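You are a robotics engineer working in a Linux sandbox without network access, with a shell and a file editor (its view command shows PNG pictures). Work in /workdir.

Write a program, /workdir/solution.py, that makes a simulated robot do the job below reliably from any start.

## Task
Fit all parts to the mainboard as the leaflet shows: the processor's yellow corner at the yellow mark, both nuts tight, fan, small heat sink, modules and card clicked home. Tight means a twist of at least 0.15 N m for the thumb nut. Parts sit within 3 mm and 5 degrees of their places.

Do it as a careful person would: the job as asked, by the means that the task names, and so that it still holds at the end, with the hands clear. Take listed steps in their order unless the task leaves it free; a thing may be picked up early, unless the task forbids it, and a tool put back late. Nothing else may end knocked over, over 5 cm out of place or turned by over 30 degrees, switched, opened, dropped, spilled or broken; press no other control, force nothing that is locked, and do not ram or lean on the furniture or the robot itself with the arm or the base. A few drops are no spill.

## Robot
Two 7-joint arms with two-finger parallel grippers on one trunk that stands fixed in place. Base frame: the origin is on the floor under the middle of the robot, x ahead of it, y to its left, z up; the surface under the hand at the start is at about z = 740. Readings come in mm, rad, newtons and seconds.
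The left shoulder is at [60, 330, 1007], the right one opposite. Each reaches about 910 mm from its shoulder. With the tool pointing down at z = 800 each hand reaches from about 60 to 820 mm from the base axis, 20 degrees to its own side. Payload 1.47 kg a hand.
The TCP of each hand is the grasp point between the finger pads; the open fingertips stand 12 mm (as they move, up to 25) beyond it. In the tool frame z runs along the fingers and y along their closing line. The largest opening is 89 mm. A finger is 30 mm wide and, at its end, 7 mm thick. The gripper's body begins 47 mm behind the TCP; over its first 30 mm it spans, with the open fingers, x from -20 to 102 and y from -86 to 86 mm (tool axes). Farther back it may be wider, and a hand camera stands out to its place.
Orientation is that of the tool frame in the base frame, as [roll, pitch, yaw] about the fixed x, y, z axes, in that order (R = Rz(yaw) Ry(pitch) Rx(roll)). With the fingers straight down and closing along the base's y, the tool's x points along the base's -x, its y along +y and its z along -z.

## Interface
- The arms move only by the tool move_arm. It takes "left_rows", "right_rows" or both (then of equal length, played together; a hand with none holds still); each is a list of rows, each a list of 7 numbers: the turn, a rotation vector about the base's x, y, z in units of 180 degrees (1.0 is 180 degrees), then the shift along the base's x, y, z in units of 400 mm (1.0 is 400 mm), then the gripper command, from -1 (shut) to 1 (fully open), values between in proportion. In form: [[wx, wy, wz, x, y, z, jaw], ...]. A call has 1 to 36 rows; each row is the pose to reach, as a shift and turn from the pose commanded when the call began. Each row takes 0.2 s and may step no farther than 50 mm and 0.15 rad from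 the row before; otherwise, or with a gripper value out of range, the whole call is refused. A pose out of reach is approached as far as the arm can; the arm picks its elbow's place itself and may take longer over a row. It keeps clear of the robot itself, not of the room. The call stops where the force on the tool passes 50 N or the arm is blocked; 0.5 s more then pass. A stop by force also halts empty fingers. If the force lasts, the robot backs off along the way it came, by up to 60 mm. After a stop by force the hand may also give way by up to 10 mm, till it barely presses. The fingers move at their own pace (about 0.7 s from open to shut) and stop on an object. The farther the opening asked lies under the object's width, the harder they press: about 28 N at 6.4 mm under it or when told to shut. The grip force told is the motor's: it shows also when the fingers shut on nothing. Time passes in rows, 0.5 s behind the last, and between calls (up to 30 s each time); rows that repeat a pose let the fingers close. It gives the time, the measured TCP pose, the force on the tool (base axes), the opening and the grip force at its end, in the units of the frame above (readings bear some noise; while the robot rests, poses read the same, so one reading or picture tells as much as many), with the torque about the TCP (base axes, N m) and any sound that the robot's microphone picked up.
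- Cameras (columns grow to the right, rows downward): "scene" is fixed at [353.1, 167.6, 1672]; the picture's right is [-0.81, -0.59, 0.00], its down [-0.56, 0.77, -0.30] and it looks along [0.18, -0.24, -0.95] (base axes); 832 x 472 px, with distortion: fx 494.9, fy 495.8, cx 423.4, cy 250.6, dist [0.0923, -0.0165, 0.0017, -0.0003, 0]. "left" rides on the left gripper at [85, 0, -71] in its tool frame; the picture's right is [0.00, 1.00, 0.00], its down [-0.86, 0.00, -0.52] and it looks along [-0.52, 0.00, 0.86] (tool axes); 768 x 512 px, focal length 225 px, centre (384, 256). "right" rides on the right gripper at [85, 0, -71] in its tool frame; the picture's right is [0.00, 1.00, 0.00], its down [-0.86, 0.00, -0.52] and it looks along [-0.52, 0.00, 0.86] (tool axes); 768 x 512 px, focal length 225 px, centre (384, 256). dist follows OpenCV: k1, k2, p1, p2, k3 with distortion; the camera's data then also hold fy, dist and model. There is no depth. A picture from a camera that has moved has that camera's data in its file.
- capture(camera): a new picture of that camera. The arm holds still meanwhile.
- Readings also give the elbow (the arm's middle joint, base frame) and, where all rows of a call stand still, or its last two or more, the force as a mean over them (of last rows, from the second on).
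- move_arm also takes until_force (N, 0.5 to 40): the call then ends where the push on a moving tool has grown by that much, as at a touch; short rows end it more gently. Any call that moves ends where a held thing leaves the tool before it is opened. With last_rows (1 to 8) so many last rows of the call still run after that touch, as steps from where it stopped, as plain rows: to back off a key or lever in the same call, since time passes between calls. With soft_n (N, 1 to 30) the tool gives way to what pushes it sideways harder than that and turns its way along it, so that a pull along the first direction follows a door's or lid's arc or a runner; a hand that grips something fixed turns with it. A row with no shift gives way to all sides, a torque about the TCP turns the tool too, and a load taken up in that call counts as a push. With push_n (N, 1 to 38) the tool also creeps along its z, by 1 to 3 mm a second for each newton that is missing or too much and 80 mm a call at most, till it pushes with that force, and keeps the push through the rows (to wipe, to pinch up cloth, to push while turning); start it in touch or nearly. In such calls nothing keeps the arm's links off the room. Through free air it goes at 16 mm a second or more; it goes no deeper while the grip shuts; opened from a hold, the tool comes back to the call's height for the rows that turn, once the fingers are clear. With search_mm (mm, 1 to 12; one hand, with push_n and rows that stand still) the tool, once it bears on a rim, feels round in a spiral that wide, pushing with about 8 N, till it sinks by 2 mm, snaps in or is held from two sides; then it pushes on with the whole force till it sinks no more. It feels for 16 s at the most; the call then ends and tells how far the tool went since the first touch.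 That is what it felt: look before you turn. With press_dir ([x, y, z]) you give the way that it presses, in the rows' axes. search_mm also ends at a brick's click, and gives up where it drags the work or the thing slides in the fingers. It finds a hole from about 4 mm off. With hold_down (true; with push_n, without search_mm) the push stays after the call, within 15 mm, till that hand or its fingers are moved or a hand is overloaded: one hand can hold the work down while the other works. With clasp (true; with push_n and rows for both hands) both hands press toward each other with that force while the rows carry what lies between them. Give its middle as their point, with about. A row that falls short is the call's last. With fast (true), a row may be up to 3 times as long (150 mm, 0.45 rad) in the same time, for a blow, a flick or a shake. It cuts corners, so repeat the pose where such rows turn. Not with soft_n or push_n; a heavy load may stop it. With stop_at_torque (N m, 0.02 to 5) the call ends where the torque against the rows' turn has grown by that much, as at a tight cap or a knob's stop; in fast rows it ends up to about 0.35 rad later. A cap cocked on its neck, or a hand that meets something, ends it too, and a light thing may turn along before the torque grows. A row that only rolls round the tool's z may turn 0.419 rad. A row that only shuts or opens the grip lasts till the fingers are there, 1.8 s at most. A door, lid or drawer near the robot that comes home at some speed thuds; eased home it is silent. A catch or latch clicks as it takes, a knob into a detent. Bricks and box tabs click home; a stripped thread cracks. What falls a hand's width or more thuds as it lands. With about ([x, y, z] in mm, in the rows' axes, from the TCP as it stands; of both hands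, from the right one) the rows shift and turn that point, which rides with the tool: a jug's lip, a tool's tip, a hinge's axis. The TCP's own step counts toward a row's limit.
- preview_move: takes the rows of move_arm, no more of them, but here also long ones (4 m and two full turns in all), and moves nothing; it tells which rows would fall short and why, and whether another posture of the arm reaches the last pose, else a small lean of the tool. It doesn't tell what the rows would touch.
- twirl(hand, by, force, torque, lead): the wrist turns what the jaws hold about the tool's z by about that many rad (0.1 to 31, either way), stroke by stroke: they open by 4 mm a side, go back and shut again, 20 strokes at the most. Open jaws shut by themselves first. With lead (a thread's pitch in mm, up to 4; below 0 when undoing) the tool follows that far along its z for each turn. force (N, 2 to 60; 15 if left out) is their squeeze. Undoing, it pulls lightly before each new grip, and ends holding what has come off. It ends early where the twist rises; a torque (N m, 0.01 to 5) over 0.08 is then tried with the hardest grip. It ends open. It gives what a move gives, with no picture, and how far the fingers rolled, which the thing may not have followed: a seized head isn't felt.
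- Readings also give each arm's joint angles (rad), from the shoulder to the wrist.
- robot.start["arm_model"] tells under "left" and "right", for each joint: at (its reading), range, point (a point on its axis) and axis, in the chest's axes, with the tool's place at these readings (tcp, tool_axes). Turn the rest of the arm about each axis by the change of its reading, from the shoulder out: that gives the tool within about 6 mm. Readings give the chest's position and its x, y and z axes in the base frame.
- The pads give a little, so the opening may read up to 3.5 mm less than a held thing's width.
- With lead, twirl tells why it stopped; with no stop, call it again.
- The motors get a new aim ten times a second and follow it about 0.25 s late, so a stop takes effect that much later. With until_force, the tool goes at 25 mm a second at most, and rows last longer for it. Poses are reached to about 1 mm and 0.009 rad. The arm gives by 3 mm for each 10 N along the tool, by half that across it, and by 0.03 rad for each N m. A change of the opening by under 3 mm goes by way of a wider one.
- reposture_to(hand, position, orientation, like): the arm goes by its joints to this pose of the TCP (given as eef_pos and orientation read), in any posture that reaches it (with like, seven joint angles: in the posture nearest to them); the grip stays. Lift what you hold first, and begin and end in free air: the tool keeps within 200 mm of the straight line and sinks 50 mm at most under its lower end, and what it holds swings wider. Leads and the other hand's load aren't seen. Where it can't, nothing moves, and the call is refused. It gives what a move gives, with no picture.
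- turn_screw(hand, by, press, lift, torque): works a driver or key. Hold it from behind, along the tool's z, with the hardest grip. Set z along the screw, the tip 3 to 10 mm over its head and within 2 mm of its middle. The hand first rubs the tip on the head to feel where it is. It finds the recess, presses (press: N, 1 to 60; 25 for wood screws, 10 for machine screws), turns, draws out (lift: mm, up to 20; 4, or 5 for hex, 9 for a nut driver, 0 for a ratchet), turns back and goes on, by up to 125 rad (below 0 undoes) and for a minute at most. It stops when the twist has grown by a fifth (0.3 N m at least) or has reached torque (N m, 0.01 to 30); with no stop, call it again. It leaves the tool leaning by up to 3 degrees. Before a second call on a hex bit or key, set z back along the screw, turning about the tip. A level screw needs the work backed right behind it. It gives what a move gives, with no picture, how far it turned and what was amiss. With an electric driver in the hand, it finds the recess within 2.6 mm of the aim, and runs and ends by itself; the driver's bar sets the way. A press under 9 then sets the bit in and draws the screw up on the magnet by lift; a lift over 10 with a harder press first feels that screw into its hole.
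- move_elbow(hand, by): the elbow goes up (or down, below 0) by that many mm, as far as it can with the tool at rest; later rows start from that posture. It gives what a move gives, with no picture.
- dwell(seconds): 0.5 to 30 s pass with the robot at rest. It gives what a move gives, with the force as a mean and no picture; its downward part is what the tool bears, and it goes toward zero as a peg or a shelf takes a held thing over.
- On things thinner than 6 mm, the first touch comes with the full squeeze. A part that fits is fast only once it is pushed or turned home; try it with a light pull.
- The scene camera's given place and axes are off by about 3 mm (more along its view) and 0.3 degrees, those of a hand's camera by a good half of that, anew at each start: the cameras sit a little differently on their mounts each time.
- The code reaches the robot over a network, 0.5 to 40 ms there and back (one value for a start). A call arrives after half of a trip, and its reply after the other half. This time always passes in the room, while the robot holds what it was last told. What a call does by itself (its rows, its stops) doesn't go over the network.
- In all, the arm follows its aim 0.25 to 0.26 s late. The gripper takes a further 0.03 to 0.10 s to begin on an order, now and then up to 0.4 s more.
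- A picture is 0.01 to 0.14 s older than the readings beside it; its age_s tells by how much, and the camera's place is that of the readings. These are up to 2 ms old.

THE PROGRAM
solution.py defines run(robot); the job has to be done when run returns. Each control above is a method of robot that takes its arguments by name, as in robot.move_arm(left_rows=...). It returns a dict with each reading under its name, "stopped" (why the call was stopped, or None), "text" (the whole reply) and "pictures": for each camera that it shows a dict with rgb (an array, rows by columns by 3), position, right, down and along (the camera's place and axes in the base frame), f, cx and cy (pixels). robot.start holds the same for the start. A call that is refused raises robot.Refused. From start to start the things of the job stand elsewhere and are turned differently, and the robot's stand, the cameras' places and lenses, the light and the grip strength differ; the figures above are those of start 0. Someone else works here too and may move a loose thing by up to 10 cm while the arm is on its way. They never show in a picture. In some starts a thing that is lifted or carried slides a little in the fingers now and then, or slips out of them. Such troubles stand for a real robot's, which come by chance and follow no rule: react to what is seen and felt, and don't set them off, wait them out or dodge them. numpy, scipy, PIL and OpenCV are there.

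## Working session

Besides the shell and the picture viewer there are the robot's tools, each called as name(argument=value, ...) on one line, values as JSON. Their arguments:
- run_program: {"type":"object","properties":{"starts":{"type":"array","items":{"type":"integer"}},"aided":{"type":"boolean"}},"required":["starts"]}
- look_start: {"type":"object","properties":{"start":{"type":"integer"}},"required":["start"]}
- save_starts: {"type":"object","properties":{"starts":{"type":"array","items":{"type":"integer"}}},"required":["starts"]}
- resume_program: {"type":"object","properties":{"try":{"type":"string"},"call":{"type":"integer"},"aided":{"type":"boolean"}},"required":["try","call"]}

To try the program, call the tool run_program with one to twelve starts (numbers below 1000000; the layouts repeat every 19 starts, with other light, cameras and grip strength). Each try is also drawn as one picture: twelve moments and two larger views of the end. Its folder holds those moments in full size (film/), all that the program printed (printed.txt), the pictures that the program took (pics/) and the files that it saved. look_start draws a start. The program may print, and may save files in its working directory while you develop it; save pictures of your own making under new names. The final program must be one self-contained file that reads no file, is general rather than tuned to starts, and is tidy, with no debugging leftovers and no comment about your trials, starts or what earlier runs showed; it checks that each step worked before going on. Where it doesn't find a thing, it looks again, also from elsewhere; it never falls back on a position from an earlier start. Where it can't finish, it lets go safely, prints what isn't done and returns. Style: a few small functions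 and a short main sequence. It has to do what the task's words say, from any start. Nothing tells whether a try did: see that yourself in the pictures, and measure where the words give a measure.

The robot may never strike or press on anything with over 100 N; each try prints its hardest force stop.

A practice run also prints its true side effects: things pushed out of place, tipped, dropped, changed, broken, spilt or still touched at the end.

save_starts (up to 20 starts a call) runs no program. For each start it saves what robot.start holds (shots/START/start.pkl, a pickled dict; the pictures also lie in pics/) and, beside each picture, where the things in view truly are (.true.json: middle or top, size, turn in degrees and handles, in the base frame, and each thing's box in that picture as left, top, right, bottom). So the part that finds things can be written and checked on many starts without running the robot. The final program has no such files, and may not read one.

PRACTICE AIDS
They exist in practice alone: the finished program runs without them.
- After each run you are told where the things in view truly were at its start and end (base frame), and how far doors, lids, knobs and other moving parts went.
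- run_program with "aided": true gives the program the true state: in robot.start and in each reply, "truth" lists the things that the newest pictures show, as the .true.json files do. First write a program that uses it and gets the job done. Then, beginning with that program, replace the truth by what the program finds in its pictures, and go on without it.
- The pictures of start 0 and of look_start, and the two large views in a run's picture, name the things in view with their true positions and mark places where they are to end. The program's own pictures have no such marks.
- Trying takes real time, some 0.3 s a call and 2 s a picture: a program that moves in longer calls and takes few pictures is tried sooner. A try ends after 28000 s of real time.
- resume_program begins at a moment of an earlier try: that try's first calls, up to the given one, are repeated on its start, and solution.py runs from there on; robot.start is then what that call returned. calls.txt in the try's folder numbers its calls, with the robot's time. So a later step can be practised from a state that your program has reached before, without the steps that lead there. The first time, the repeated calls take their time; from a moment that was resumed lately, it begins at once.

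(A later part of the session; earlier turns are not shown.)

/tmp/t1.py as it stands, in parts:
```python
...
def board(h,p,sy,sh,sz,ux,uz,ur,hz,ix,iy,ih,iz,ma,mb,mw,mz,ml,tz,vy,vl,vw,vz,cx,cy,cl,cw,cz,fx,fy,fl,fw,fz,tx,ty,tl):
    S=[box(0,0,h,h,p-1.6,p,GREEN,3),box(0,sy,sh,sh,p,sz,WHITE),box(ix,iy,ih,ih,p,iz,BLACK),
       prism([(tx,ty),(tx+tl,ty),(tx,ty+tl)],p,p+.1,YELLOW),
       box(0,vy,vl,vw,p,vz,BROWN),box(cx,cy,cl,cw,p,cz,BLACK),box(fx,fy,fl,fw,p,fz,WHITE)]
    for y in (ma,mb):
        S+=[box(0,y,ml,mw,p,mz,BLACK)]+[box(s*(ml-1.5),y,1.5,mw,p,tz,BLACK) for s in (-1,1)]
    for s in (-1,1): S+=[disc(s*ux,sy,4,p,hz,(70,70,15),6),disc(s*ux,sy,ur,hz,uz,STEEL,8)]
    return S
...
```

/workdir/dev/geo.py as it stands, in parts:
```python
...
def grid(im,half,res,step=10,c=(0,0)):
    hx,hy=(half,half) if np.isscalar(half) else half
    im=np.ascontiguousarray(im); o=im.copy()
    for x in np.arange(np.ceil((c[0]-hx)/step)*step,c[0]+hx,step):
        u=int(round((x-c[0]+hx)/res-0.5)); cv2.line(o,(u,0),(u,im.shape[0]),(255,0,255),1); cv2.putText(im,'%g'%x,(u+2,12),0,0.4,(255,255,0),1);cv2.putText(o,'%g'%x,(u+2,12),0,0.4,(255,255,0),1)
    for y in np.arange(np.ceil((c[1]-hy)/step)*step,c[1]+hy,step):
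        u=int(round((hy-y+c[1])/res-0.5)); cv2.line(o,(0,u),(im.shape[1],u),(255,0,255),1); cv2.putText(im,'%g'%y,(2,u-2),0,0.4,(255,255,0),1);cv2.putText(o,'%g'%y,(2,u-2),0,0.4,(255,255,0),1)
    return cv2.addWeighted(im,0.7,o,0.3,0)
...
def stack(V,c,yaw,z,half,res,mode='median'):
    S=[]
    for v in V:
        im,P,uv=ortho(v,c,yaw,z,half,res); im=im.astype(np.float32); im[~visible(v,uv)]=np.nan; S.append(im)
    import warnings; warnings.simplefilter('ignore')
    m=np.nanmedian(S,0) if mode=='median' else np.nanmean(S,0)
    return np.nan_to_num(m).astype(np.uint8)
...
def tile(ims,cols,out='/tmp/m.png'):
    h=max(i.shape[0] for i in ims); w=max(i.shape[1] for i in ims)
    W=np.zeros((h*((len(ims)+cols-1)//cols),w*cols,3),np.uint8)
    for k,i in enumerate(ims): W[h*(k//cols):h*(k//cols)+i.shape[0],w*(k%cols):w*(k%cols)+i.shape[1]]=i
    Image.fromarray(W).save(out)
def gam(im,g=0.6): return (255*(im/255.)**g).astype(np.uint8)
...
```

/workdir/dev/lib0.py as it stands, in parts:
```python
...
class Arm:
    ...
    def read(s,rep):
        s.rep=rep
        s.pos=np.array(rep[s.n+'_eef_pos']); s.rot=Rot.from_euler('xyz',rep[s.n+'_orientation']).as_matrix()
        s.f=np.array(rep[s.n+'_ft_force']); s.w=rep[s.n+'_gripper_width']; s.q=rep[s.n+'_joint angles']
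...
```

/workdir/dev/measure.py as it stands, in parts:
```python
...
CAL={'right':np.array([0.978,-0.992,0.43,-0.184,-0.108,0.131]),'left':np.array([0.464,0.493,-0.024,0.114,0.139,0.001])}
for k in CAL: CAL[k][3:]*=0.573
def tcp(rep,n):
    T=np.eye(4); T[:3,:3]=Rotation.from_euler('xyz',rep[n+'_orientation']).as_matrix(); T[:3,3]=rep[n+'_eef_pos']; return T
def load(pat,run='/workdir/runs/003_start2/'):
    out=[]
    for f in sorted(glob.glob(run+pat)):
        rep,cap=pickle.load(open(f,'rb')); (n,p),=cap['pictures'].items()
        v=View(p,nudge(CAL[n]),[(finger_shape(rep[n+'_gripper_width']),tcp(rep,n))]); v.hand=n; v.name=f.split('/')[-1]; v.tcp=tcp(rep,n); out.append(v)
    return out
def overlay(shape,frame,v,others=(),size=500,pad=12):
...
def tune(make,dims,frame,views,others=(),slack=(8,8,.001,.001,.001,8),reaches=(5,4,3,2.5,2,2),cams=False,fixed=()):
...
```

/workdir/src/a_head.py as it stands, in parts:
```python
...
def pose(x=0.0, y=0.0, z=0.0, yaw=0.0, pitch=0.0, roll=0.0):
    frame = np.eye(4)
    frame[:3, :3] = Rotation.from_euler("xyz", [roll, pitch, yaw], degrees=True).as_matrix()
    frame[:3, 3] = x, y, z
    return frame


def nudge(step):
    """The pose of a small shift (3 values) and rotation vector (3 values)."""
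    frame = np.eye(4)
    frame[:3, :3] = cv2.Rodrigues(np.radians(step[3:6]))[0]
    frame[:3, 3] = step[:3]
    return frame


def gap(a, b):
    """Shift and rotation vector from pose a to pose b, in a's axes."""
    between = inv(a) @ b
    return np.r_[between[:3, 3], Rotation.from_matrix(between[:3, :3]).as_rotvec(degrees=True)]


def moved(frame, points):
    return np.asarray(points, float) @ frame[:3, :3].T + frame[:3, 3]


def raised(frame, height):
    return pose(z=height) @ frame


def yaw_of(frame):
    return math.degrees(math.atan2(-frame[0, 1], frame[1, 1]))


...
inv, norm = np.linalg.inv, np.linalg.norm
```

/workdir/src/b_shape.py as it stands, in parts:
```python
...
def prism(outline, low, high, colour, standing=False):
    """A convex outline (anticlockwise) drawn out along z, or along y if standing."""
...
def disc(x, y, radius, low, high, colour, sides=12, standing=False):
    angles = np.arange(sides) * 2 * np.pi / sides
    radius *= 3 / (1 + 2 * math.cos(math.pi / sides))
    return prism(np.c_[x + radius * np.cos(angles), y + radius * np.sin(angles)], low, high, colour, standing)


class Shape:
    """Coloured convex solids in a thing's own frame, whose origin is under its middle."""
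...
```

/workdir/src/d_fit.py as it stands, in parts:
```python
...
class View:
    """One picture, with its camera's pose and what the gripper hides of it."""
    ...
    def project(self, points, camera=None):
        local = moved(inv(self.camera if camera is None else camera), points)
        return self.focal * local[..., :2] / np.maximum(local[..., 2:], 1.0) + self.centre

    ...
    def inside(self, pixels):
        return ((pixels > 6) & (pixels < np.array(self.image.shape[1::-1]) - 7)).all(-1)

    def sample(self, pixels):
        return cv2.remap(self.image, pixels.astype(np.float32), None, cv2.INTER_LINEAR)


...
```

View /tmp/m.png

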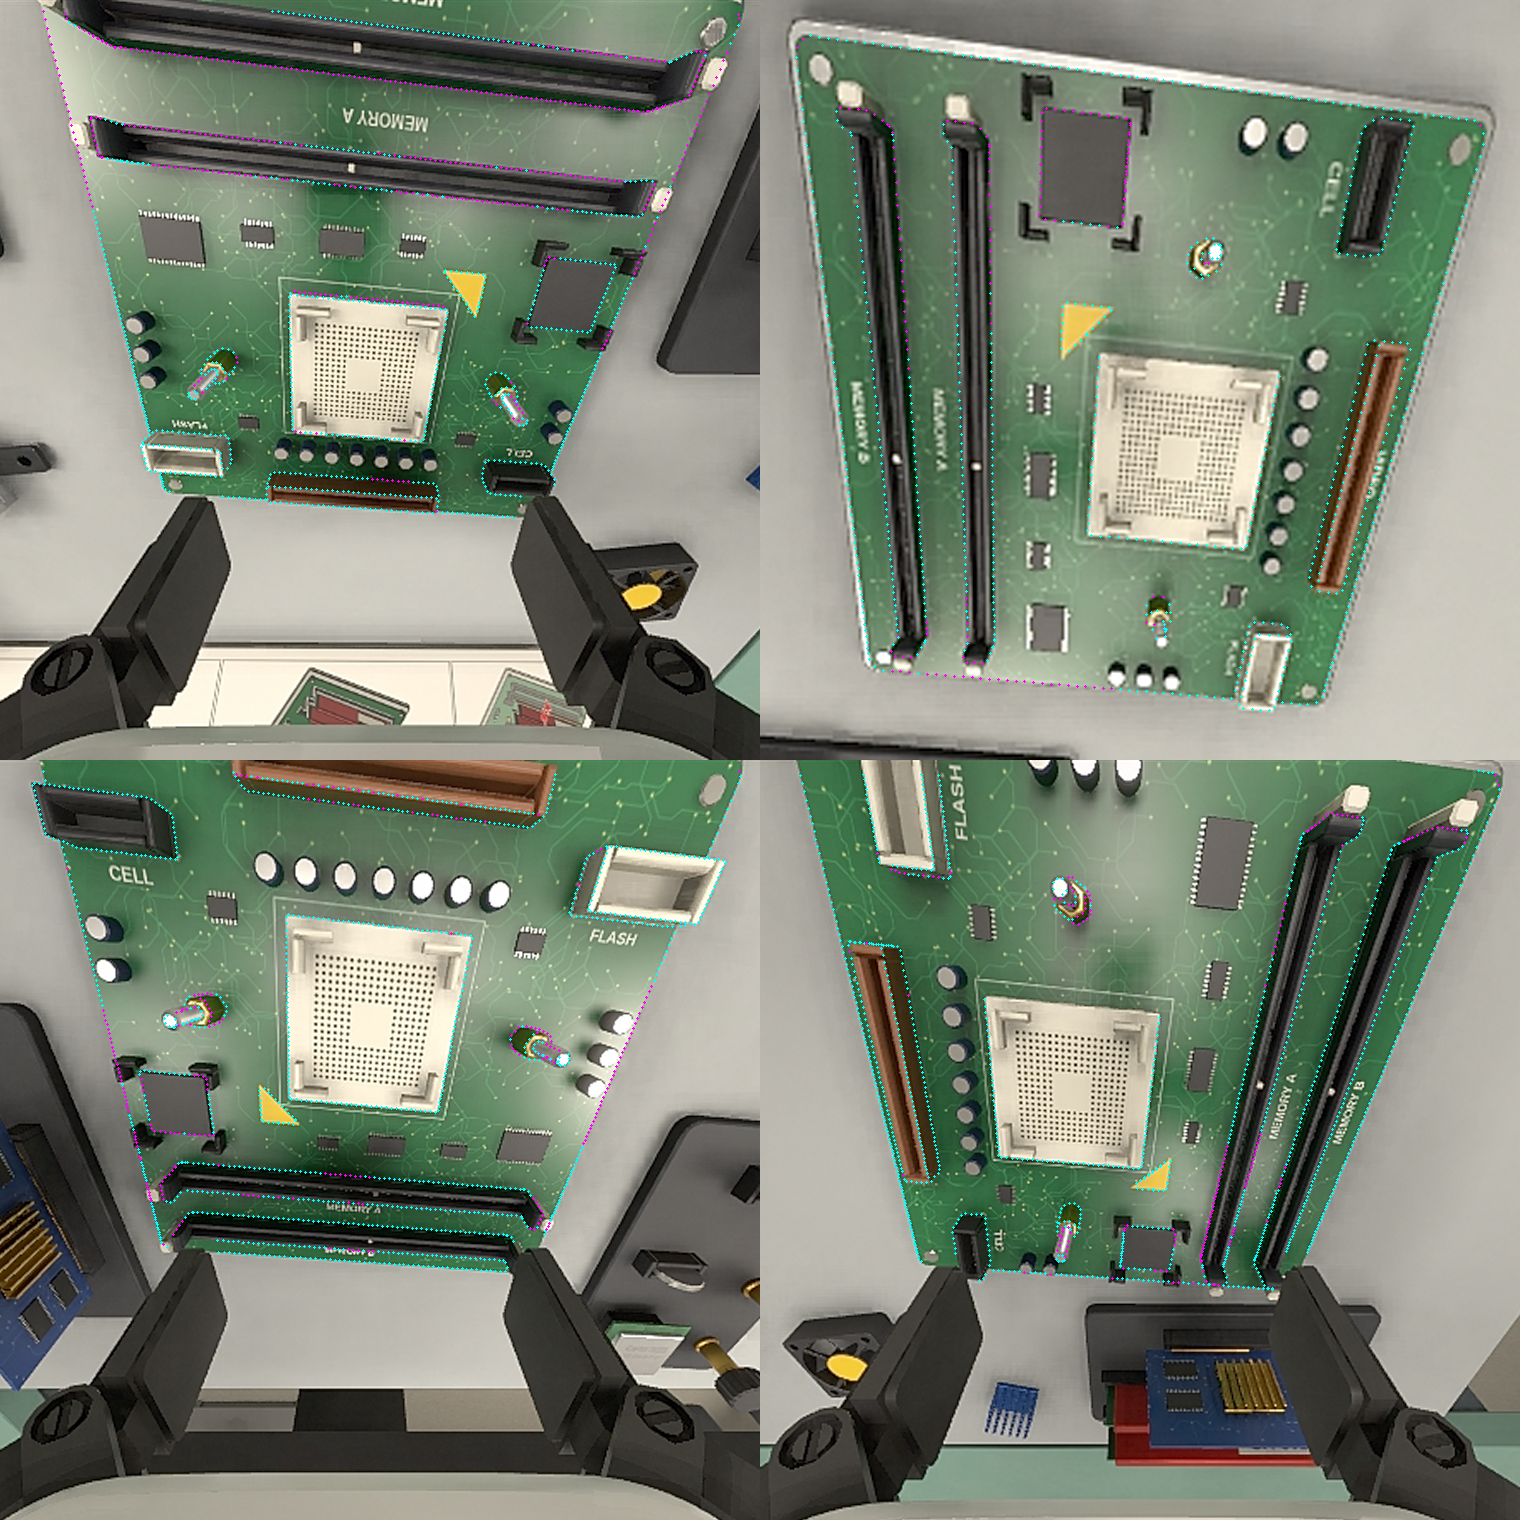

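```bash
cd /workdir; cat > /tmp/t2.py <<'EOF'
exec(open('/tmp/t1.py').read().split("V=load")[0])
d={'h': 84.82, 'p': 15.5, 'sy': 18.0, 'sh': 25.91, 'sz': 20.16, 'ux': 50.14, 'uz': 45.3, 'ur': 2.4, 'hz': 28.4, 'ix': -66.01, 'iy': -15.0, 'ih': 10.84, 'iz': 17.24, 'ma': -42.93, 'mb': -66.94, 'mw': 3.88, 'mz': 23.5, 'ml': 69.79, 'tz': 31.71, 'vy': 72.76, 'vl': 36.18, 'vw': 4.36, 'vz': 25.13, 'cx': -67.9, 'cy': 57.9, 'cl': 12.74, 'cw': 4.4, 'cz': 27.11, 'fx': 67.91, 'fy': 57.95, 'fl': 14.95, 'fw': 6.43, 'fz': 25.84, 'tx': -37.1, 'ty': -19.06, 'tl': 14.27}
A=load('*_[0-9][0-9].pkl')
for h in ('right','left'):
    M=[inv(v.tcp)@v.told for v in A if v.hand==h]
    print(h,np.mean(M,0).round(5).tolist())
    NOM=np.eye(4); NOM[:3,:3]=np.array([[0,1,0],[-.8552,0,-.5183],[-.5183,0,.8552]]).T; NOM[:3,3]=85,0,-71
    print(np.array([v.told[:3,3]-(v.tcp@NOM)[:3,3] for v in A if v.hand==h])[::3].T)
    print(np.array([gap(v.tcp@NOM,v.told)[3:] for v in A if v.hand==h])[::3].T)
V=load('board*.pkl')
for v in V: v.told=v.tcp@NOM; v.camera=v.told@nudge(CAL[v.hand])
T,d=tune(board,d,pose(565,-25,740,-95.2),V,cams=True,fixed=['p','ur'],reaches=(2.5,2,2,2))
sh=Shape(board(**d))
for h in ('right','left'):
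    v=[v for v in V if v.hand==h][0]; print(h,gap(v.told,v.camera).round(3).tolist())
for v in V:
    F,s=fit(sh,T,[v],slack=(8,8,3,.001,.001,8),reaches=(2,2)); print(v.name,gap(T,F),round(s,2))
EOF
python3 /tmp/t2.py
```

```text
right [[0.00205, -0.85582, -0.51726, 85.04097], [1.0, 0.00177, 0.00104, 0.01878], [2e-05, -0.51726, 0.85583, -71.1405], [0.0, 0.0, 0.0, 1.0]]
[[ 0.14  0.22  0.28 -0.08 -0.1   0.03 -0.    0.1   0.23 -0.24]
 [ 0.11  0.4   0.27 -0.11  0.03  0.14  0.01  0.09  0.01  0.12]
 [ 0.37  0.    0.06  0.15  0.13  0.03  0.06 -0.1   0.15  0.13]]
[[ 0.18  0.01 -0.01  0.13  0.1   0.02  0.08  0.04  0.04  0.12]
 [ 0.07  0.02  0.13  0.06  0.03 -0.01  0.12  0.14  0.03  0.1 ]
 [-0.15 -0.16  0.01 -0.02 -0.11 -0.17 -0.09 -0.06 -0.17 -0.1 ]]
left [[0.00195, -0.85595, -0.51706, 85.17757], [1.0, 0.00167, 0.00102, -0.03701], [-1e-05, -0.51706, 0.85595, -70.79125], [0.0, 0.0, 0.0, 1.0]]
[[ 0.71  1.04  0.86  0.66  0.96  0.8   0.81  0.9   0.79]
 [-0.    0.16 -0.1  -0.44 -0.17  0.1  -0.3  -0.1   0.14]
 [-0.1  -0.17  0.03 -0.17 -0.33 -0.4  -0.1  -0.1  -0.34]]
[[ 0.15  0.02  0.13  0.06  0.06  0.05  0.16  0.02  0.03]
 [ 0.08  0.12  0.07  0.06  0.14 -0.    0.07 -0.02  0.1 ]
 [-0.12 -0.08 -0.11 -0.04 -0.14 -0.09 -0.12 -0.09 -0.06]]
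pose [564.87 -24.99 740.  ] -95.31 [ 0. -0.] agree 0.78 19557 {'h': 85.15, 'p': 15.5, 'sy': 18.01, 'sh': 26.03, 'sz': 20.24, 'ux': 50.21, 'uz': 43.29, 'ur': 2.4, 'hz': 28.72, 'ix': -66.09, 'iy': -15.03, 'ih': 10.8, 'iz': 17.63, 'ma': -43.15, 'mb': -67.14, 'mw': 3.84, 'mz': 23.77, 'ml': 70.14, 'tz': 32.14, 'vy': 72.24, 'vl': 36.12, 'vw': 4.2, 'vz': 26.17, 'cx': -68.13, 'cy': 58.16, 'cl': 12.82, 'cw': 4.34, 'cz': 27.19, 'fx': 68.2, 'fy': 58.1, 'fl': 15.0, 'fw': 6.49, 'fz': 25.92, 'tx': -37.17, 'ty': -19.18, 'tl': 14.37}
right [1.082, -0.719, -0.312, 0.016, -0.034, 0.063]
left [0.76, 0.16, -0.346, 0.072, -0.007, -0.008]
board_00.pkl [ 0.04 -0.   -0.46  0.   -0.   -0.05] 0.72
board_01.pkl [ 0.05 -0.01  0.01  0.   -0.   -0.02] 0.62
board_02.pkl [-0.02 -0.03  0.16 -0.    0.   -0.03] 0.87
board_03.pkl [-0.04  0.01 -0.22  0.    0.   -0.05] 0.8
board_04.pkl [-0.06  0.09  0.16 -0.    0.   -0.04] 0.75
board_05.pkl [-0.04  0.08  0.02 -0.    0.   -0.02] 0.76
board_06.pkl [-0.1  -0.03 -0.15 -0.    0.    0.05] 0.89
board_07.pkl [ 0.03 -0.06 -0.02  0.    0.    0.04] 0.78
board_08.pkl [ 0.02  0.05 -0.24  0.    0.    0.02] 0.78
board_09.pkl [ 0.02 -0.18 -0.19  0.    0.    0.1 ] 0.83
board_10.pkl [ 0.38  0.04  0.01  0.   -0.    0.01] 0.85
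board_11.pkl [-0.06  0.06  0.05 -0.   -0.    0.06] 0.87
boardl_00.pkl [ 0.01 -0.19 -0.2  -0.   -0.    0.02] 0.8
boardl_01.pkl [ 0.05 -0.15  0.1  -0.    0.    0.02] 0.77
boardl_02.pkl [-0.3   0.16 -0.31 -0.    0.    0.03] 0.85
boardl_03.pkl [ 0.06 -0.08 -0.05 -0.    0.    0.01] 0.77
boardl_04.pkl [ 0.22 -0.1  -0.29  0.   -0.   -0.01] 0.75
boardl_05.pkl [-0.   -0.3   0.14 -0.   -0.    0.05] 0.69
```

```bash
cd /workdir; python3 - <<'EOF'
s=open('dev/measure.py').read()
s=s.replace("def tcp(rep,n)","CAL={'right':np.array([1.082,-0.719,-0.312,0.016,-0.034,0.063]),'left':np.array([0.76,0.16,-0.346,0.072,-0.007,-0.008])}\nNOM=np.eye(4); NOM[:3,:3]=Rotation.from_matrix(np.array([[0,1,0],[-.8552,0,-.5183],[-.5183,0,.8552]]).T).as_matrix(); NOM[:3,3]=85,0,-71\ndef tcp(rep,n)")
s=s.replace("v.tcp=tcp(rep,n); out","v.tcp=tcp(rep,n); v.told=v.tcp@NOM; v.camera=v.told@nudge(CAL[n]); out")
s+='''
def near(V,P,r): return [v for v in V if norm(v.camera[:3,3]-P)<r and v.inside(v.project(np.array([P],float)))[0] and v.project(np.array(P,float))[1]<330]
def ortho(V,frame,half,res,step=5,g=0.7):
    from geo import grid
    hx,hy=(half,half) if np.isscalar(half) else half
    X,Y=np.meshgrid(np.arange(-hx,hx,res)+res/2,hy-np.arange(0,2*hy,res)-res/2); P=moved(frame,np.stack([X,Y,0*X],-1)); S=[]
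    for v in V:
        uv=v.project(P); im=v.sample(uv); im[~(v.inside(uv)&(uv[...,1]<300))]=np.nan; S.append(im)
    import warnings; warnings.simplefilter('ignore')
    return grid(gam(np.nan_to_num(np.nanmedian(S,0)),g),half,res,step)
'''
open('dev/measure.py','w').write(s)
EOF
cat > /tmp/t3.py <<'EOF'
exec(open('/workdir/dev/measure.py').read())
A=load('*_[0-9][0-9].pkl'); ims=[]
def ph(hx,hy,z): return [box(0,0,hx,hy,0,z,BLACK,2.5)]
PH,d=tune(ph,dict(hx=50,hy=78,z=8),pose(465,-195,740,-95),near(A,(465,-195,748),220)); phs=Shape(ph(**d))
CH,d=tune(ph,dict(hx=50,hy=78,z=8),pose(510,141,740,-90),near(A,(510,141,748),220)); chs=Shape(ph(**d))
def cpu(h,z0,z1,l,z2,c,t,tl): return [box(0,0,h,h,z0,z1,GREEN),prism([(l,-l),(l,l),(-l,l),(-l,-l+c),(-l+c,-l)],z1,z2,STEEL),prism([(-t,-t),(-t+tl,-t),(-t,-t+tl)],z1,z1+.1,YELLOW)]
V=near(A,(424,-167,760),170)
T,d=tune(cpu,dict(h=20,z0=0,z1=4,l=16,z2=6.5,c=7.5,t=19.5,tl=13.5),pose(424,-167,758,-95),V,[(phs,PH)]); print(gap(PH,T)); ims.append(overlay(Shape(cpu(**d)),T,V[1],[(phs,PH)],380))
def flash(x,y,z,lx,l0,l1): return [box(0,0,x,y,8,z,ORANGE),box(0,-y,lx,.1,l0,l1,GREY)]
V=near(A,(519,-199,770),190)
T,d=tune(flash,dict(x=14,y=3.5,z=38,lx=11,l0=14,l1=28),pose(519,-199,748,-95),V,[(phs,PH)]); print(gap(PH,T)); ims.append(overlay(Shape(flash(**d)),T,V[-1],[(phs,PH)],380))
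def nut(r,z0,z1,s,f,fz): return [disc(0,0,r,z0,z1,BLACK,16),disc(0,0,s,fz,z0,(90,70,20),8),disc(0,0,f,0,fz,BRASS,12)]
for P in [(411,-220,764),(457,-224,764)]:
    V=near(A,P,190); T,d=tune(nut,dict(r=10.7,z0=21,z1=33,s=5,f=6.5,fz=2),pose(P[0],P[1],748,-95),V,[(phs,PH)],slack=(8,8,.001,.001,.001,.001)); print(gap(PH,T)); ims.append(overlay(Shape(nut(**d)),T,V[3],[(phs,PH)],380))
def cell(r,t,z,cx,cy,cz): return [disc(0,z,r,-t,t,STEEL,16,True),box(0,0,cx,cy,0,cz,(40,40,40))]
V=near(A,(476,-170,760),170)
T,d=tune(cell,dict(r=10,t=1.6,z=10,cx=12.8,cy=4.4,cz=9),pose(476,-170,748,-95),V,[(phs,PH)]); print(gap(PH,T)); ims.append(overlay(Shape(cell(**d)),T,V[1],[(phs,PH)],380))
def fan(h,z,r,b): return [box(0,0,h,h,0,z,BLACK,b),disc(0,0,r,z,z+.1,YELLOW,16)]
V=near(A,(717,125,750),220)
T,d=tune(fan,dict(h=25,z=15,r=11,b=2),pose(717,125,740,-82),V); ims.append(overlay(Shape(fan(**d)),T,V[0],[],380))
def sink(h,z,b): return [box(0,0,h,h,0,z,NAVY)]
V=near(A,(637,175,750),220)
T,d=tune(sink,dict(h=13,z=18,b=2),pose(637,175,740,163),V); ims.append(overlay(Shape(sink(**d)),T,V[-1],[],380))
def big(h,w,z,bl,bw,b0,b1,hx,hr): return [box(0,0,h,w,0,z,(110,108,100)),box(0,0,bl,bw,b0,b1,DARK,1)]
V=near(A,(636,-233,750),220)
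T,d=tune(big,dict(h=26,w=26,z=25,bl=58,bw=7,b0=6,b1=8,hx=50,hr=3),pose(636,-233,740,-84),V); ims.append(overlay(Shape(big(**d)),T,V[1],[],380)); BIG=T
def mem(x,y,z0,z1,px,py,pz,lx0,lx1,l0,l1): return [box(0,0,x,y,z0,z1,RED),box(0,0,px,py,4,pz,GREEN),box((lx0+lx1)/2,-y,(lx1-lx0)/2,.1,l0,l1,GREY)]
F=(8,8,.001,3,.001,8)
def card(x,y,z0,z1,hx,h0,h1,hd): return [box(0,0,x,y,z0,z1,NAVY),box(0,-y-hd/2,hx,hd/2,h0,h1,BRASS)]
cd=dict(x=46,y=.8,z0=11,z1=58,hx=12,h0=20,h1=44,hd=4); md=dict(x=62,y=3,z0=8,z1=32,px=66.6,py=.8,pz=30,lx0=-58,lx1=-10,l0=12,l1=27)
O=[(chs,CH),(Shape(mem(**md)),pose(510,176,748,0)),(Shape(mem(**md)),pose(510,141,748,0)),(Shape(card(**cd)),pose(509,104,748,0,0,2))]
V=near(A,(510,141,770),220)
for i in (1,2):
    T,d=tune(mem,md,O[i][1],V,O[:i]+O[i+1:],slack=F); print(gap(CH,T)); O[i]=(Shape(mem(**d)),T); ims.append(overlay(*O[i],V[-5],O[:i]+O[i+1:],380))
T,d=tune(card,cd,O[3][1],V,O[:3],slack=F); print(gap(CH,T)); ims.append(overlay(Shape(card(**d)),T,V[-8],O[:3],380))
ims.append(ortho(near(A,(637,-25,765),150),pose(564.87,-24.99,765.5,-95.31)@pose(28,72),12,24/380,2))
tile(ims,4)
EOF
python3 /tmp/t3.py
```

```text
pose [ 465.29 -194.93  740.  ] -94.92 [-0.  0.] agree 0.78 3320 {'hx': 50.22, 'hy': 78.25, 'z': 7.21}
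pose [509.49 140.95 740.  ] -90.34 [0. 0.] agree 0.62 3255 {'hx': 49.87, 'hy': 77.34, 'z': 8.57}
pose [ 423.27 -167.24  758.  ] -94.89 [-0. -0.] agree 0.8 1149 {'h': 20.57, 'z0': 2.46, 'z1': 3.72, 'l': 15.73, 'z2': 6.85, 'c': 7.86, 't': 19.57, 'tl': 13.19}
[-23.99 -44.23  18.     0.    -0.     0.03]
pose [ 519.1  -199.47  748.  ] -94.87 [0. 0.] agree 0.72 1408 {'x': 13.57, 'y': 3.48, 'z': 37.95, 'lx': 11.43, 'l0': 17.94, 'l1': 32.11}
[-0.1  54.01  8.    0.   -0.    0.05]
pose [ 410.7  -220.37  748.  ] -95.0 [-0.  0.] agree 0.84 312 {'r': 10.7, 'z0': 22.56, 'z1': 32.27, 's': 4.58, 'f': 6.17, 'fz': 2.64}
[ 30.02 -52.2    8.     0.    -0.    -0.08]
pose [ 456.7  -224.29  748.  ] -95.0 [ 0. -0.] agree 0.9 246 {'r': 10.82, 'z0': 22.94, 'z1': 32.4, 's': 4.65, 'f': 6.2, 'fz': 3.1}
[29.98 -6.03  8.    0.   -0.   -0.08]
pose [ 475.52 -169.64  748.  ] -95.04 [ 0. -0.] agree 0.94 321 {'r': 10.01, 't': 1.37, 'z': 9.88, 'cx': 13.5, 'cy': 4.93, 'cz': 8.94}
[-26.07   8.03   8.     0.    -0.    -0.12]
pose [717.26 125.12 740.  ] -81.8 [-0.  0.] agree 0.89 1688 {'h': 24.81, 'z': 15.53, 'r': 10.86, 'b': 2.17}
pose [637.16 175.48 740.  ] 162.83 [-0.  0.] agree 0.64 1105 {'h': 12.83, 'z': 18.27, 'b': 2.0}
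pose [ 636.13 -232.64  740.  ] -84.09 [-0. -0.] agree 0.63 1914 {'h': 25.38, 'w': 25.27, 'z': 24.47, 'bl': 58.25, 'bw': 7.12, 'b0': 6.2, 'b1': 7.12, 'hx': 50.0, 'hr': 3.0}
pose [509.89 176.01 748.  ] -0.44 [1.77 0.01] agree 0.81 3198 {'x': 61.55, 'y': 2.99, 'z0': 9.71, 'z1': 32.16, 'px': 66.5, 'py': 0.78, 'pz': 30.56, 'lx0': -54.81, 'lx1': -7.02, 'l0': 13.34, 'l1': 30.07}
[-35.06   0.2    8.     1.39   1.4   89.89]
pose [509.67 141.21 748.01] -0.47 [2.19 0.01] agree 0.88 2598 {'x': 61.57, 'y': 3.07, 'z0': 9.69, 'z1': 32.38, 'px': 66.36, 'py': 0.67, 'pz': 30.62, 'lx0': -55.31, 'lx1': -7.39, 'l0': 11.8, 'l1': 29.91}
[-0.27  0.17  8.01  1.71  1.72 89.86]
pose [509.47 106.12 748.07] -0.44 [2.23 0.02] agree 0.66 2795 {'x': 45.77, 'y': 0.81, 'z0': 12.48, 'z1': 58.67, 'hx': 13.08, 'h0': 20.96, 'h1': 44.3, 'hd': 4.63}
[34.83  0.18  8.07  1.74  1.76 89.88]
```

View /tmp/m.png

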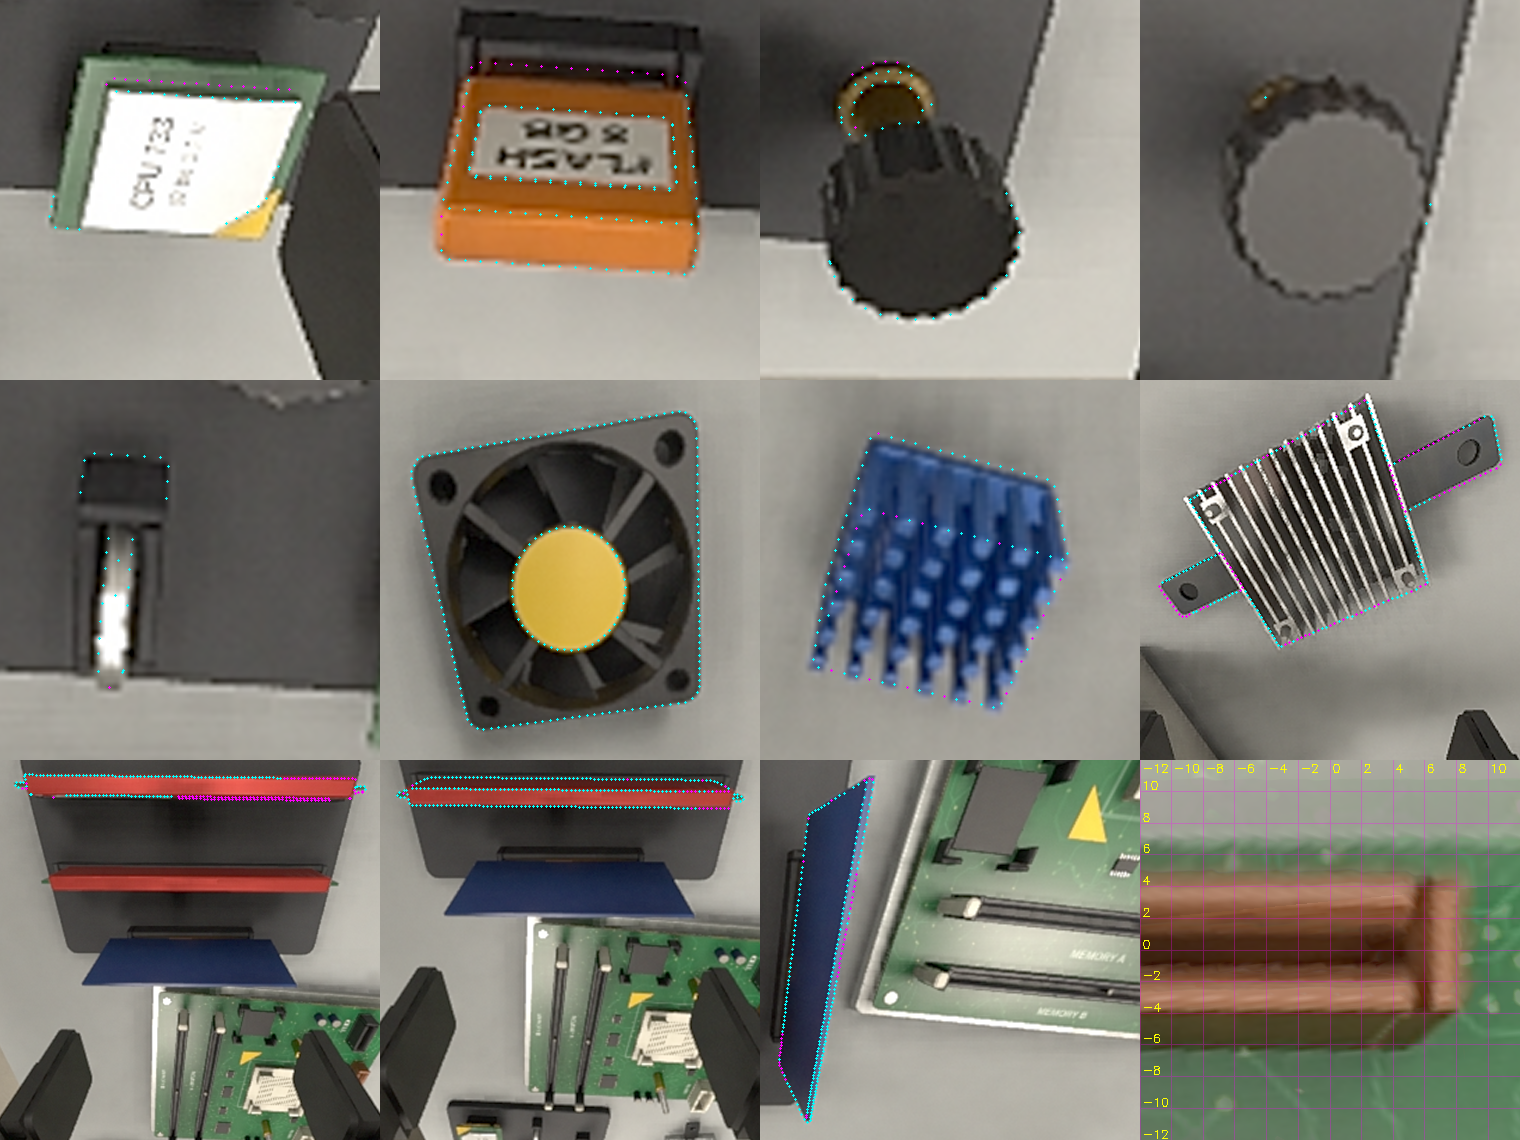

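```bash
cd /workdir; cat > /tmp/t4.py <<'EOF'
exec(open('/workdir/dev/measure.py').read())
from geo import grid
ims=[]
for f,w in [('board_05',88.9),('fing60',59.9),('fing40',40)]:
    o=pickle.load(open(f'runs/003_start2/{f}.pkl','rb')); cap=o[1] if isinstance(o,tuple) else o
    v=View(cap['pictures']['right'],np.eye(4),[]); v.camera=NOM@nudge(CAL['right'])
    X,Z=np.meshgrid(np.arange(-25,25,.125)+.0625,-(30-np.arange(0,60,.125)-.0625))
    P=np.stack([X,np.full_like(X,w/2),Z],-1); ims.append(grid(gam(v.sample(v.project(P)),.45),(25,30),.125,5))
for f in ('fing20','fing6','fing0'):
    p=pickle.load(open(f'runs/003_start2/{f}.pkl','rb'))['pictures']['right']['rgb']; ims.append(gam(cv2.resize(p[230:470,284:484],None,fx=2,fy=2),.45))
tile(ims,3)
EOF
python3 /tmp/t4.py
```

```text
(no output)
```

View /tmp/m.png

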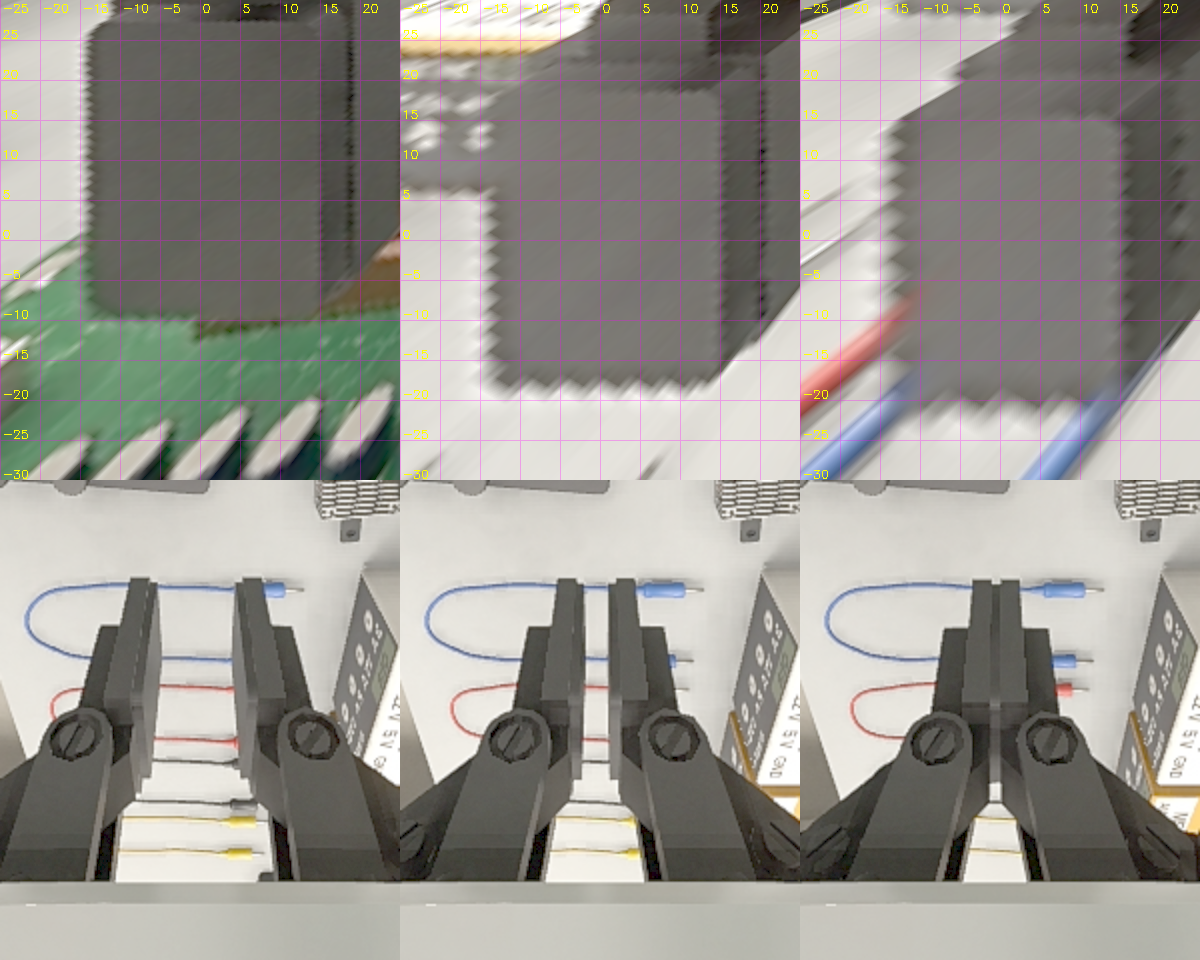

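```bash
cd /workdir; cat > dev/lib1.py <<'EOF'
import pickle
np.set_printoptions(precision=2,suppress=True,linewidth=170)
DOWN=np.diag([-1.,1.,-1.,1.])
def tip(w): return 12+55*math.sqrt(1-((w-18.07)/110)**2)-42.04
SKIP=('time','left_','right_','chest','left j','right j')
class Arm:
    def __init__(s,robot,name):
        s.r=robot; s.n=name; s.read(robot.start); s.jaw=1.0 if robot.start[name+'_finger_force']<5 else -1.0
        if s.jaw>0: s.jaw=min(1.0,s.w/44.5-1)
    def read(s,rep):
        s.rep=rep; T=np.eye(4); T[:3,:3]=Rotation.from_euler('xyz',rep[s.n+'_orientation']).as_matrix(); T[:3,3]=rep[s.n+'_eef_pos']; s.T=T
        s.f=np.array(rep[s.n+'_ft_force']); s.w=rep[s.n+'_gripper_width']; s.q=rep[s.n+'_joint angles']
    def log(s,tag,T=None):
        rep=s.rep; extra=[l for l in rep['text'].split('\n') if not l.startswith(SKIP)]
        e='' if T is None else f"err {s.T[:3,3]-T[:3,3]} {gap(T,s.T)[3:]}"
        print(f"{rep['time']:.1f} {s.n[0]} {tag} at {s.T[:3,3]} {e} f {s.f} tq {rep[s.n+'_torque']} w {s.w} g {rep[s.n+'_finger_force']} q7 {s.q[6]}",extra or '')
    def rows(s,T,step,hold):
        d=T[:3,3]-s.T[:3,3]; w=Rotation.from_matrix(T[:3,:3]@s.T[:3,:3].T).as_rotvec()
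        n=max(1,int(math.ceil(max(norm(d)/step,norm(w)/0.14))))
        rows=[[*(w*(i+1)/n/np.pi),*(d*(i+1)/n/400),s.jaw] for i in range(n)]
        return [[float(x) for x in r] for r in rows+[rows[-1]]*hold]
    def go(s,T,width=None,step=40,hold=0,tag='go',**kw):
        if width is not None: s.jaw=float(np.clip(width/44.5-1,-1,1))
        s.read(s.r.move_arm(**{s.n+'_rows':s.rows(T,step,hold)[:36]},**kw))
        if tag: s.log(tag,T)
    def still(s,n=1,width=None,tag='still',**kw):
        if width is not None: s.jaw=float(np.clip(width/44.5-1,-1,1))
        s.read(s.r.move_arm(**{s.n+'_rows':[[0,0,0,0,0,0,s.jaw]]*n},**kw)); s.log(tag)
    def dz(s,d,step=2,tag='dz',hold=0,**kw):
        n=max(1,math.ceil(abs(d)/step)); rows=[[0,0,0,0,0,d*(i+1)/n/400,s.jaw] for i in range(n)]
        s.read(s.r.move_arm(**{s.n+'_rows':rows+[rows[-1]]*hold},**kw)); s.log(tag)
    def servo(s,T,n=4,tag='servo'):
        for i in range(n):
            g=gap(T,s.T)
            if norm(g[:3])<0.25 and norm(g[3:])<0.15: break
            s.go(T,hold=1,tag=tag)
    def over(s,T,h=880,width=None):
        a=s.T.copy(); a[2,3]=max(h,a[2,3]); s.go(a,tag='')
        b=T.copy(); b[2,3]=h
        sg=-1 if s.n=='right' else 1
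        y0=(sg*yaw_of(s.T)+45)%360; y1=(sg*yaw_of(T)+45)%360
        if abs(y1-y0)>150:
            m=pose(*(a[:3,3]+b[:3,3])/2,sg*((y0+y1)/2-45))@DOWN; s.go(m,width=width,tag='')
        s.go(b,width=width,tag='over')
    def snap(s,name):
        cap=s.r.capture(camera=s.n); pickle.dump((s.rep,cap),open(name+'.pkl','wb'))
        if 'truth' in cap:
            th=cap['truth']['things'] if isinstance(cap['truth'],dict) else cap['truth']
            print('   truth',name,[(t['name'],t['centre'],t.get('yaw'),t.get('tilt')) for t in th if abs(t['centre'][0]-s.T[0,3])<60 and abs(t['centre'][1]-s.T[1,3])<60])
    def pick(s,G,w,name,op=12):
        s.over(G,width=w+op); s.go(raised(G,35),tag=''); s.servo(raised(G,20),tag=''); s.go(G,step=5,until_force=6,tag='down'); s.servo(G,2)
        s.still(1,0,'grip'); s.snap(name+'_grip'); s.dz(20,4,'lift'); s.dz(50,25,'lift',hold=2); s.snap(name+'_held')
B=pose(564.87,-24.99,740,-95.31); PH=pose(465.29,-194.93,740,-94.92); CH=pose(509.6,141.1,740,-90.44)
def grip(z,w,yaw=0,x=0,y=0): return pose(x,y,z+tip(w),yaw)@DOWN
EOF
cat > /tmp/e3.py <<'EOF'
def run(robot):
    L=Arm(robot,'left'); R=Arm(robot,'right')
    L.go(pose(400,350,1000)@DOWN)
    T=pose(400,-60,790,-90)@DOWN; R.over(T,width=40); R.go(T,hold=1); R.servo(T,6); R.still(3)
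    for d in [(0.5,0),(0.5,0),(-0.5,0),(0,1),(0,-1),(2,0)]:
        T=pose(d[0],d[1])@T; R.go(T,hold=1,tag=f'small{d}')
    for k in range(3): R.dz(-5,1,'down5')
    R.dz(-20,1,'touch',until_force=3); R.still(4); R.dz(-1,1,hold=3);R.dz(-1,1,hold=3); R.dz(8); R.still(1,6); R.dz(-20,1,'touch',until_force=3); R.still(4); R.dz(-1,1,hold=3); R.dz(10)
    # processor
    g=grip(2.0,40,-90); P=PH@pose(-24,-44,18)
    R.pick(P@g,40,'cpu',10)
    S=B@pose(0,18,20.2)
    R.over(S@g); R.go(raised(S@g,25)); R.servo(raised(S@g,10)); R.snap('cpu_over')
    R.dz(-14,1,'touch',until_force=3); R.log('rel',S@g); R.still(3); R.snap('cpu_touch')
    R.still(1,48); R.dz(40,20,hold=2); R.snap('cpu_left')
    R.still(1,10); T=S@grip(7,10,-90); R.go(raised(T,8)); R.dz(-14,1,'touch',until_force=5); R.log('rel',T); R.still(5,push_n=12); R.log('rel',T); R.dz(40,20); R.still(1,89); R.snap('cpu_pressed')
    # large sink
    P=pose(636.13,-232.64,740,-84.09); g=grip(11,52,0)
    R.pick(P@g,52,'big',14)
    S=B@pose(0,18,27)
    R.over(S@g); R.go(raised(S@g,35)); R.servo(raised(S@g,18)); R.snap('big_over')
    R.dz(-24,1,'touch',until_force=4); R.log('rel',S@g); R.still(5,push_n=10); R.log('rel',S@g); R.snap('big_touch')
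    R.still(1,62); R.dz(50,20,hold=2); R.snap('big_left')
    # nut
    P=PH@pose(30,-6,8); g=grip(22,22,-90)
    R.pick(P@g,22,'nut',12)
    S=B@pose(50,18,35)
    R.over(S@g); R.go(raised(S@g,35)); R.servo(raised(S@g,15)); R.snap('nut_over')
    R.dz(-22,1,'touch',until_force=4); R.log('rel',S@g); R.snap('nut_touch')
    for k in range(3):
        R.read(robot.twirl(hand='right',by=12,lead=1.0,torque=0.25)); R.log('twirl',S@g)
    R.dz(40,20,hold=2); R.snap('nut_left')
EOF
cat src/a_head.py dev/lib1.py /tmp/e3.py > solution.py
```

```text
(no output)
```

run_program(starts=[2], aided=true)

```text
start 2: the program ran to its end; ended at 263 s after 124 calls; force stops 0; side effects: mb nut1 is still touched; picture: runs/004_start2/film.png
truly, at the start (base frame, mm): mainboard middle [565.0, -25.0, 762.0], turned -95.0 degrees; processor middle [424.0, -167.0, 761.0], turned -95.0 degrees; large heat sink middle [636.0, -233.0, 755.0], turned -84.0 degrees; clock cell middle [476.0, -170.0, 758.0], turned -95.0 degrees; thumb nut middle [411.0, -220.0, 764.0], turned -95.0 degrees; thumb nut middle [457.0, -224.0, 764.0], turned -95.0 degrees; processor fan middle [717.0, 125.0, 747.0], turned -82.0 degrees; small heat sink middle [637.0, 175.0, 749.0], turned 163.0 degrees; flash module middle [519.0, -199.0, 767.0], turned -95.0 degrees; video card middle [509.0, 103.0, 777.0], turned 0.0 degrees; memory module middle [510.0, 176.0, 764.0], turned 0.0 degrees; memory module middle [510.0, 141.0, 764.0], turned 0.0 degrees; parts holder middle [465.0, -195.0, 751.0], turned -95.0 degrees; card holder middle [510.0, 141.0, 749.0], turned -90.0 degrees; large red button middle [508.0, 410.0, 755.0], turned -90.0 degrees; large green button middle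 [568.0, 410.0, 755.0], turned -90.0 degrees
truly, at the end (base frame, mm): mainboard middle [564.0, -36.0, 786.0], turned -99.0 degrees; processor middle [582.0, -39.0, 787.0], turned -99.0 degrees; large heat sink middle [584.0, -34.0, 805.0], turned -99.0 degrees; clock cell middle [476.0, -170.0, 758.0], turned -95.0 degrees; thumb nut middle [411.0, -221.0, 764.0], turned -95.0 degrees; thumb nut middle [576.0, -80.0, 826.0], turned -1.0 degrees; processor fan middle [717.0, 125.0, 747.0], turned -82.0 degrees; small heat sink middle [637.0, 175.0, 749.0], turned 163.0 degrees; flash module middle [520.0, -199.0, 767.0], turned -95.0 degrees; video card middle [509.0, 103.0, 777.0], turned 0.0 degrees; memory module middle [510.0, 176.0, 764.0], turned 0.0 degrees; memory module middle [510.0, 141.0, 764.0], turned 0.0 degrees; parts holder middle [466.0, -195.0, 751.0], turned -95.0 degrees; card holder middle [510.0, 141.0, 749.0], turned -90.0 degrees; large red button middle [508.0, 410.0, 755.0], turned -90.0 degrees; blue plug middle [591.0, -334.0, 746.0], turned -90.0 degrees
 0.04, -0.01] w 21.6 g 28.0 q7 0.398 
126.9 r go at [578.1 -78.4 855.8] err [-0.07 -1.96 -1.12] [-0.09 -0.    0.08] f [0.4 0.3 1.3] tq [0.0, 0.02, -0.03] w 21.6 g 27.8 q7 0.374 
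127.8 r servo at [578.2 -75.1 836.7] err [ 0.03  1.34 -0.22] [-0.09 -0.    0.08] f [ 0.8  0.3 -0.4] tq [0.01, -0.01, 0.03] w 21.6 g 27.8 q7 0.368 
128.7 r servo at [578.9 -76.  837.8] err [0.73 0.44 0.88] [-0.09 -0.    0.08] f [ 0.4 -0.4 -0.3] tq [0.01, -0.02, 0.01] w 21.6 g 27.3 q7 0.368 
129.6 r servo at [578.  -76.6 836.9] err [-0.17 -0.16 -0.02] [-0.09 -0.    0.08] f [0. 1. 0.] tq [0.05, 0.0, 0.0] w 21.6 g 28.1 q7 0.367 
   truth nut_over [('mainboard', [565.0, -25.0, 762.0], -95.0, 0), ('processor', [583.0, -27.0, 763.0], -95.0, 0), ('large heat sink', [583.0, -27.0, 782.0], -95.0, 0), ('thumb nut', [579.0, -76.0, 806.0], -96.0, 2)]
133.0 r touch at [577.5 -76.8 824.5]  f [0.5 0.2 0.5] tq [-0.05, 0.03, 0.02] w 21.6 g 28.0 q7 0.361 ["stopped in row 14 (right hand): the force on the tool changed by as much as was asked; the commanded pose now lies on the row's line, as far along as the tool got"]
133.0 r rel at [577.5 -76.8 824.5] err [-0.67 -0.36  2.58] [-0.21 -0.    0.08] f [0.5 0.2 0.5] tq [-0.05, 0.03, 0.02] w 21.6 g 28.0 q7 0.361 ["stopped in row 14 (right hand): the force on the tool changed by as much as was asked; the commanded pose now lies on the row's line, as far along as the tool got"]
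   truth nut_touch [('mainboard', [565.0, -25.0, 762.0], -95.0, 0), ('processor', [583.0, -27.0, 763.0], -95.0, 0), ('large heat sink', [583.0, -28.0, 782.0], -95.0, 0), ('thumb nut', [578.0, -77.0, 794.0], -96.0, 0)]
170.7 r twirl at [577.9 -77.  823.5] err [-0.27 -0.56  1.58] [  1.22  -0.22 147.67] f [ 0.8 -0.1  0. ] tq [0.02, 0.0, -0.01] w 32.4 g 0.0 q7 2.875 ['fingers rolled: 12.008', 'strokes: 5']
216.2 r twirl at [577.2 -77.8 820.8] err [-0.97 -1.36 -1.12] [  1.33   0.58 115.93] f [-0.4  0.  -0.1] tq [-0.02, 0.01, 0.01] w 32.4 g 0.1 q7 2.41 ['fingers rolled: 12.008', 'strokes: 5']
261.4 r twirl at [577.7 -77.6 819.6] err [-0.47 -1.16 -2.32] [ 1.02  0.99 83.38] f [ 0.4 -0.2  0.3] tq [0.0, 0.0, 0.02] w 32.4 g 0.1 q7 1.915 ['fingers rolled: 12.008', 'strokes: 5']
262.7 r dz at [575.6 -77.5 857.1]  f [ -0.6   1.7 -14.4] tq [0.06, 0.25, -0.04] w 21.9 g 27.0 q7 1.927 
   truth nut_left [('mainboard', [564.0, -36.0, 786.0], -99.0, 16), ('processor', [582.0, -39.0, 787.0], -99.0, 16), ('large heat sink', [584.0, -34.0, 805.0], -99.0, 15), ('thumb nut', [576.0, -80.0, 826.0], -1.0, 16)]
```

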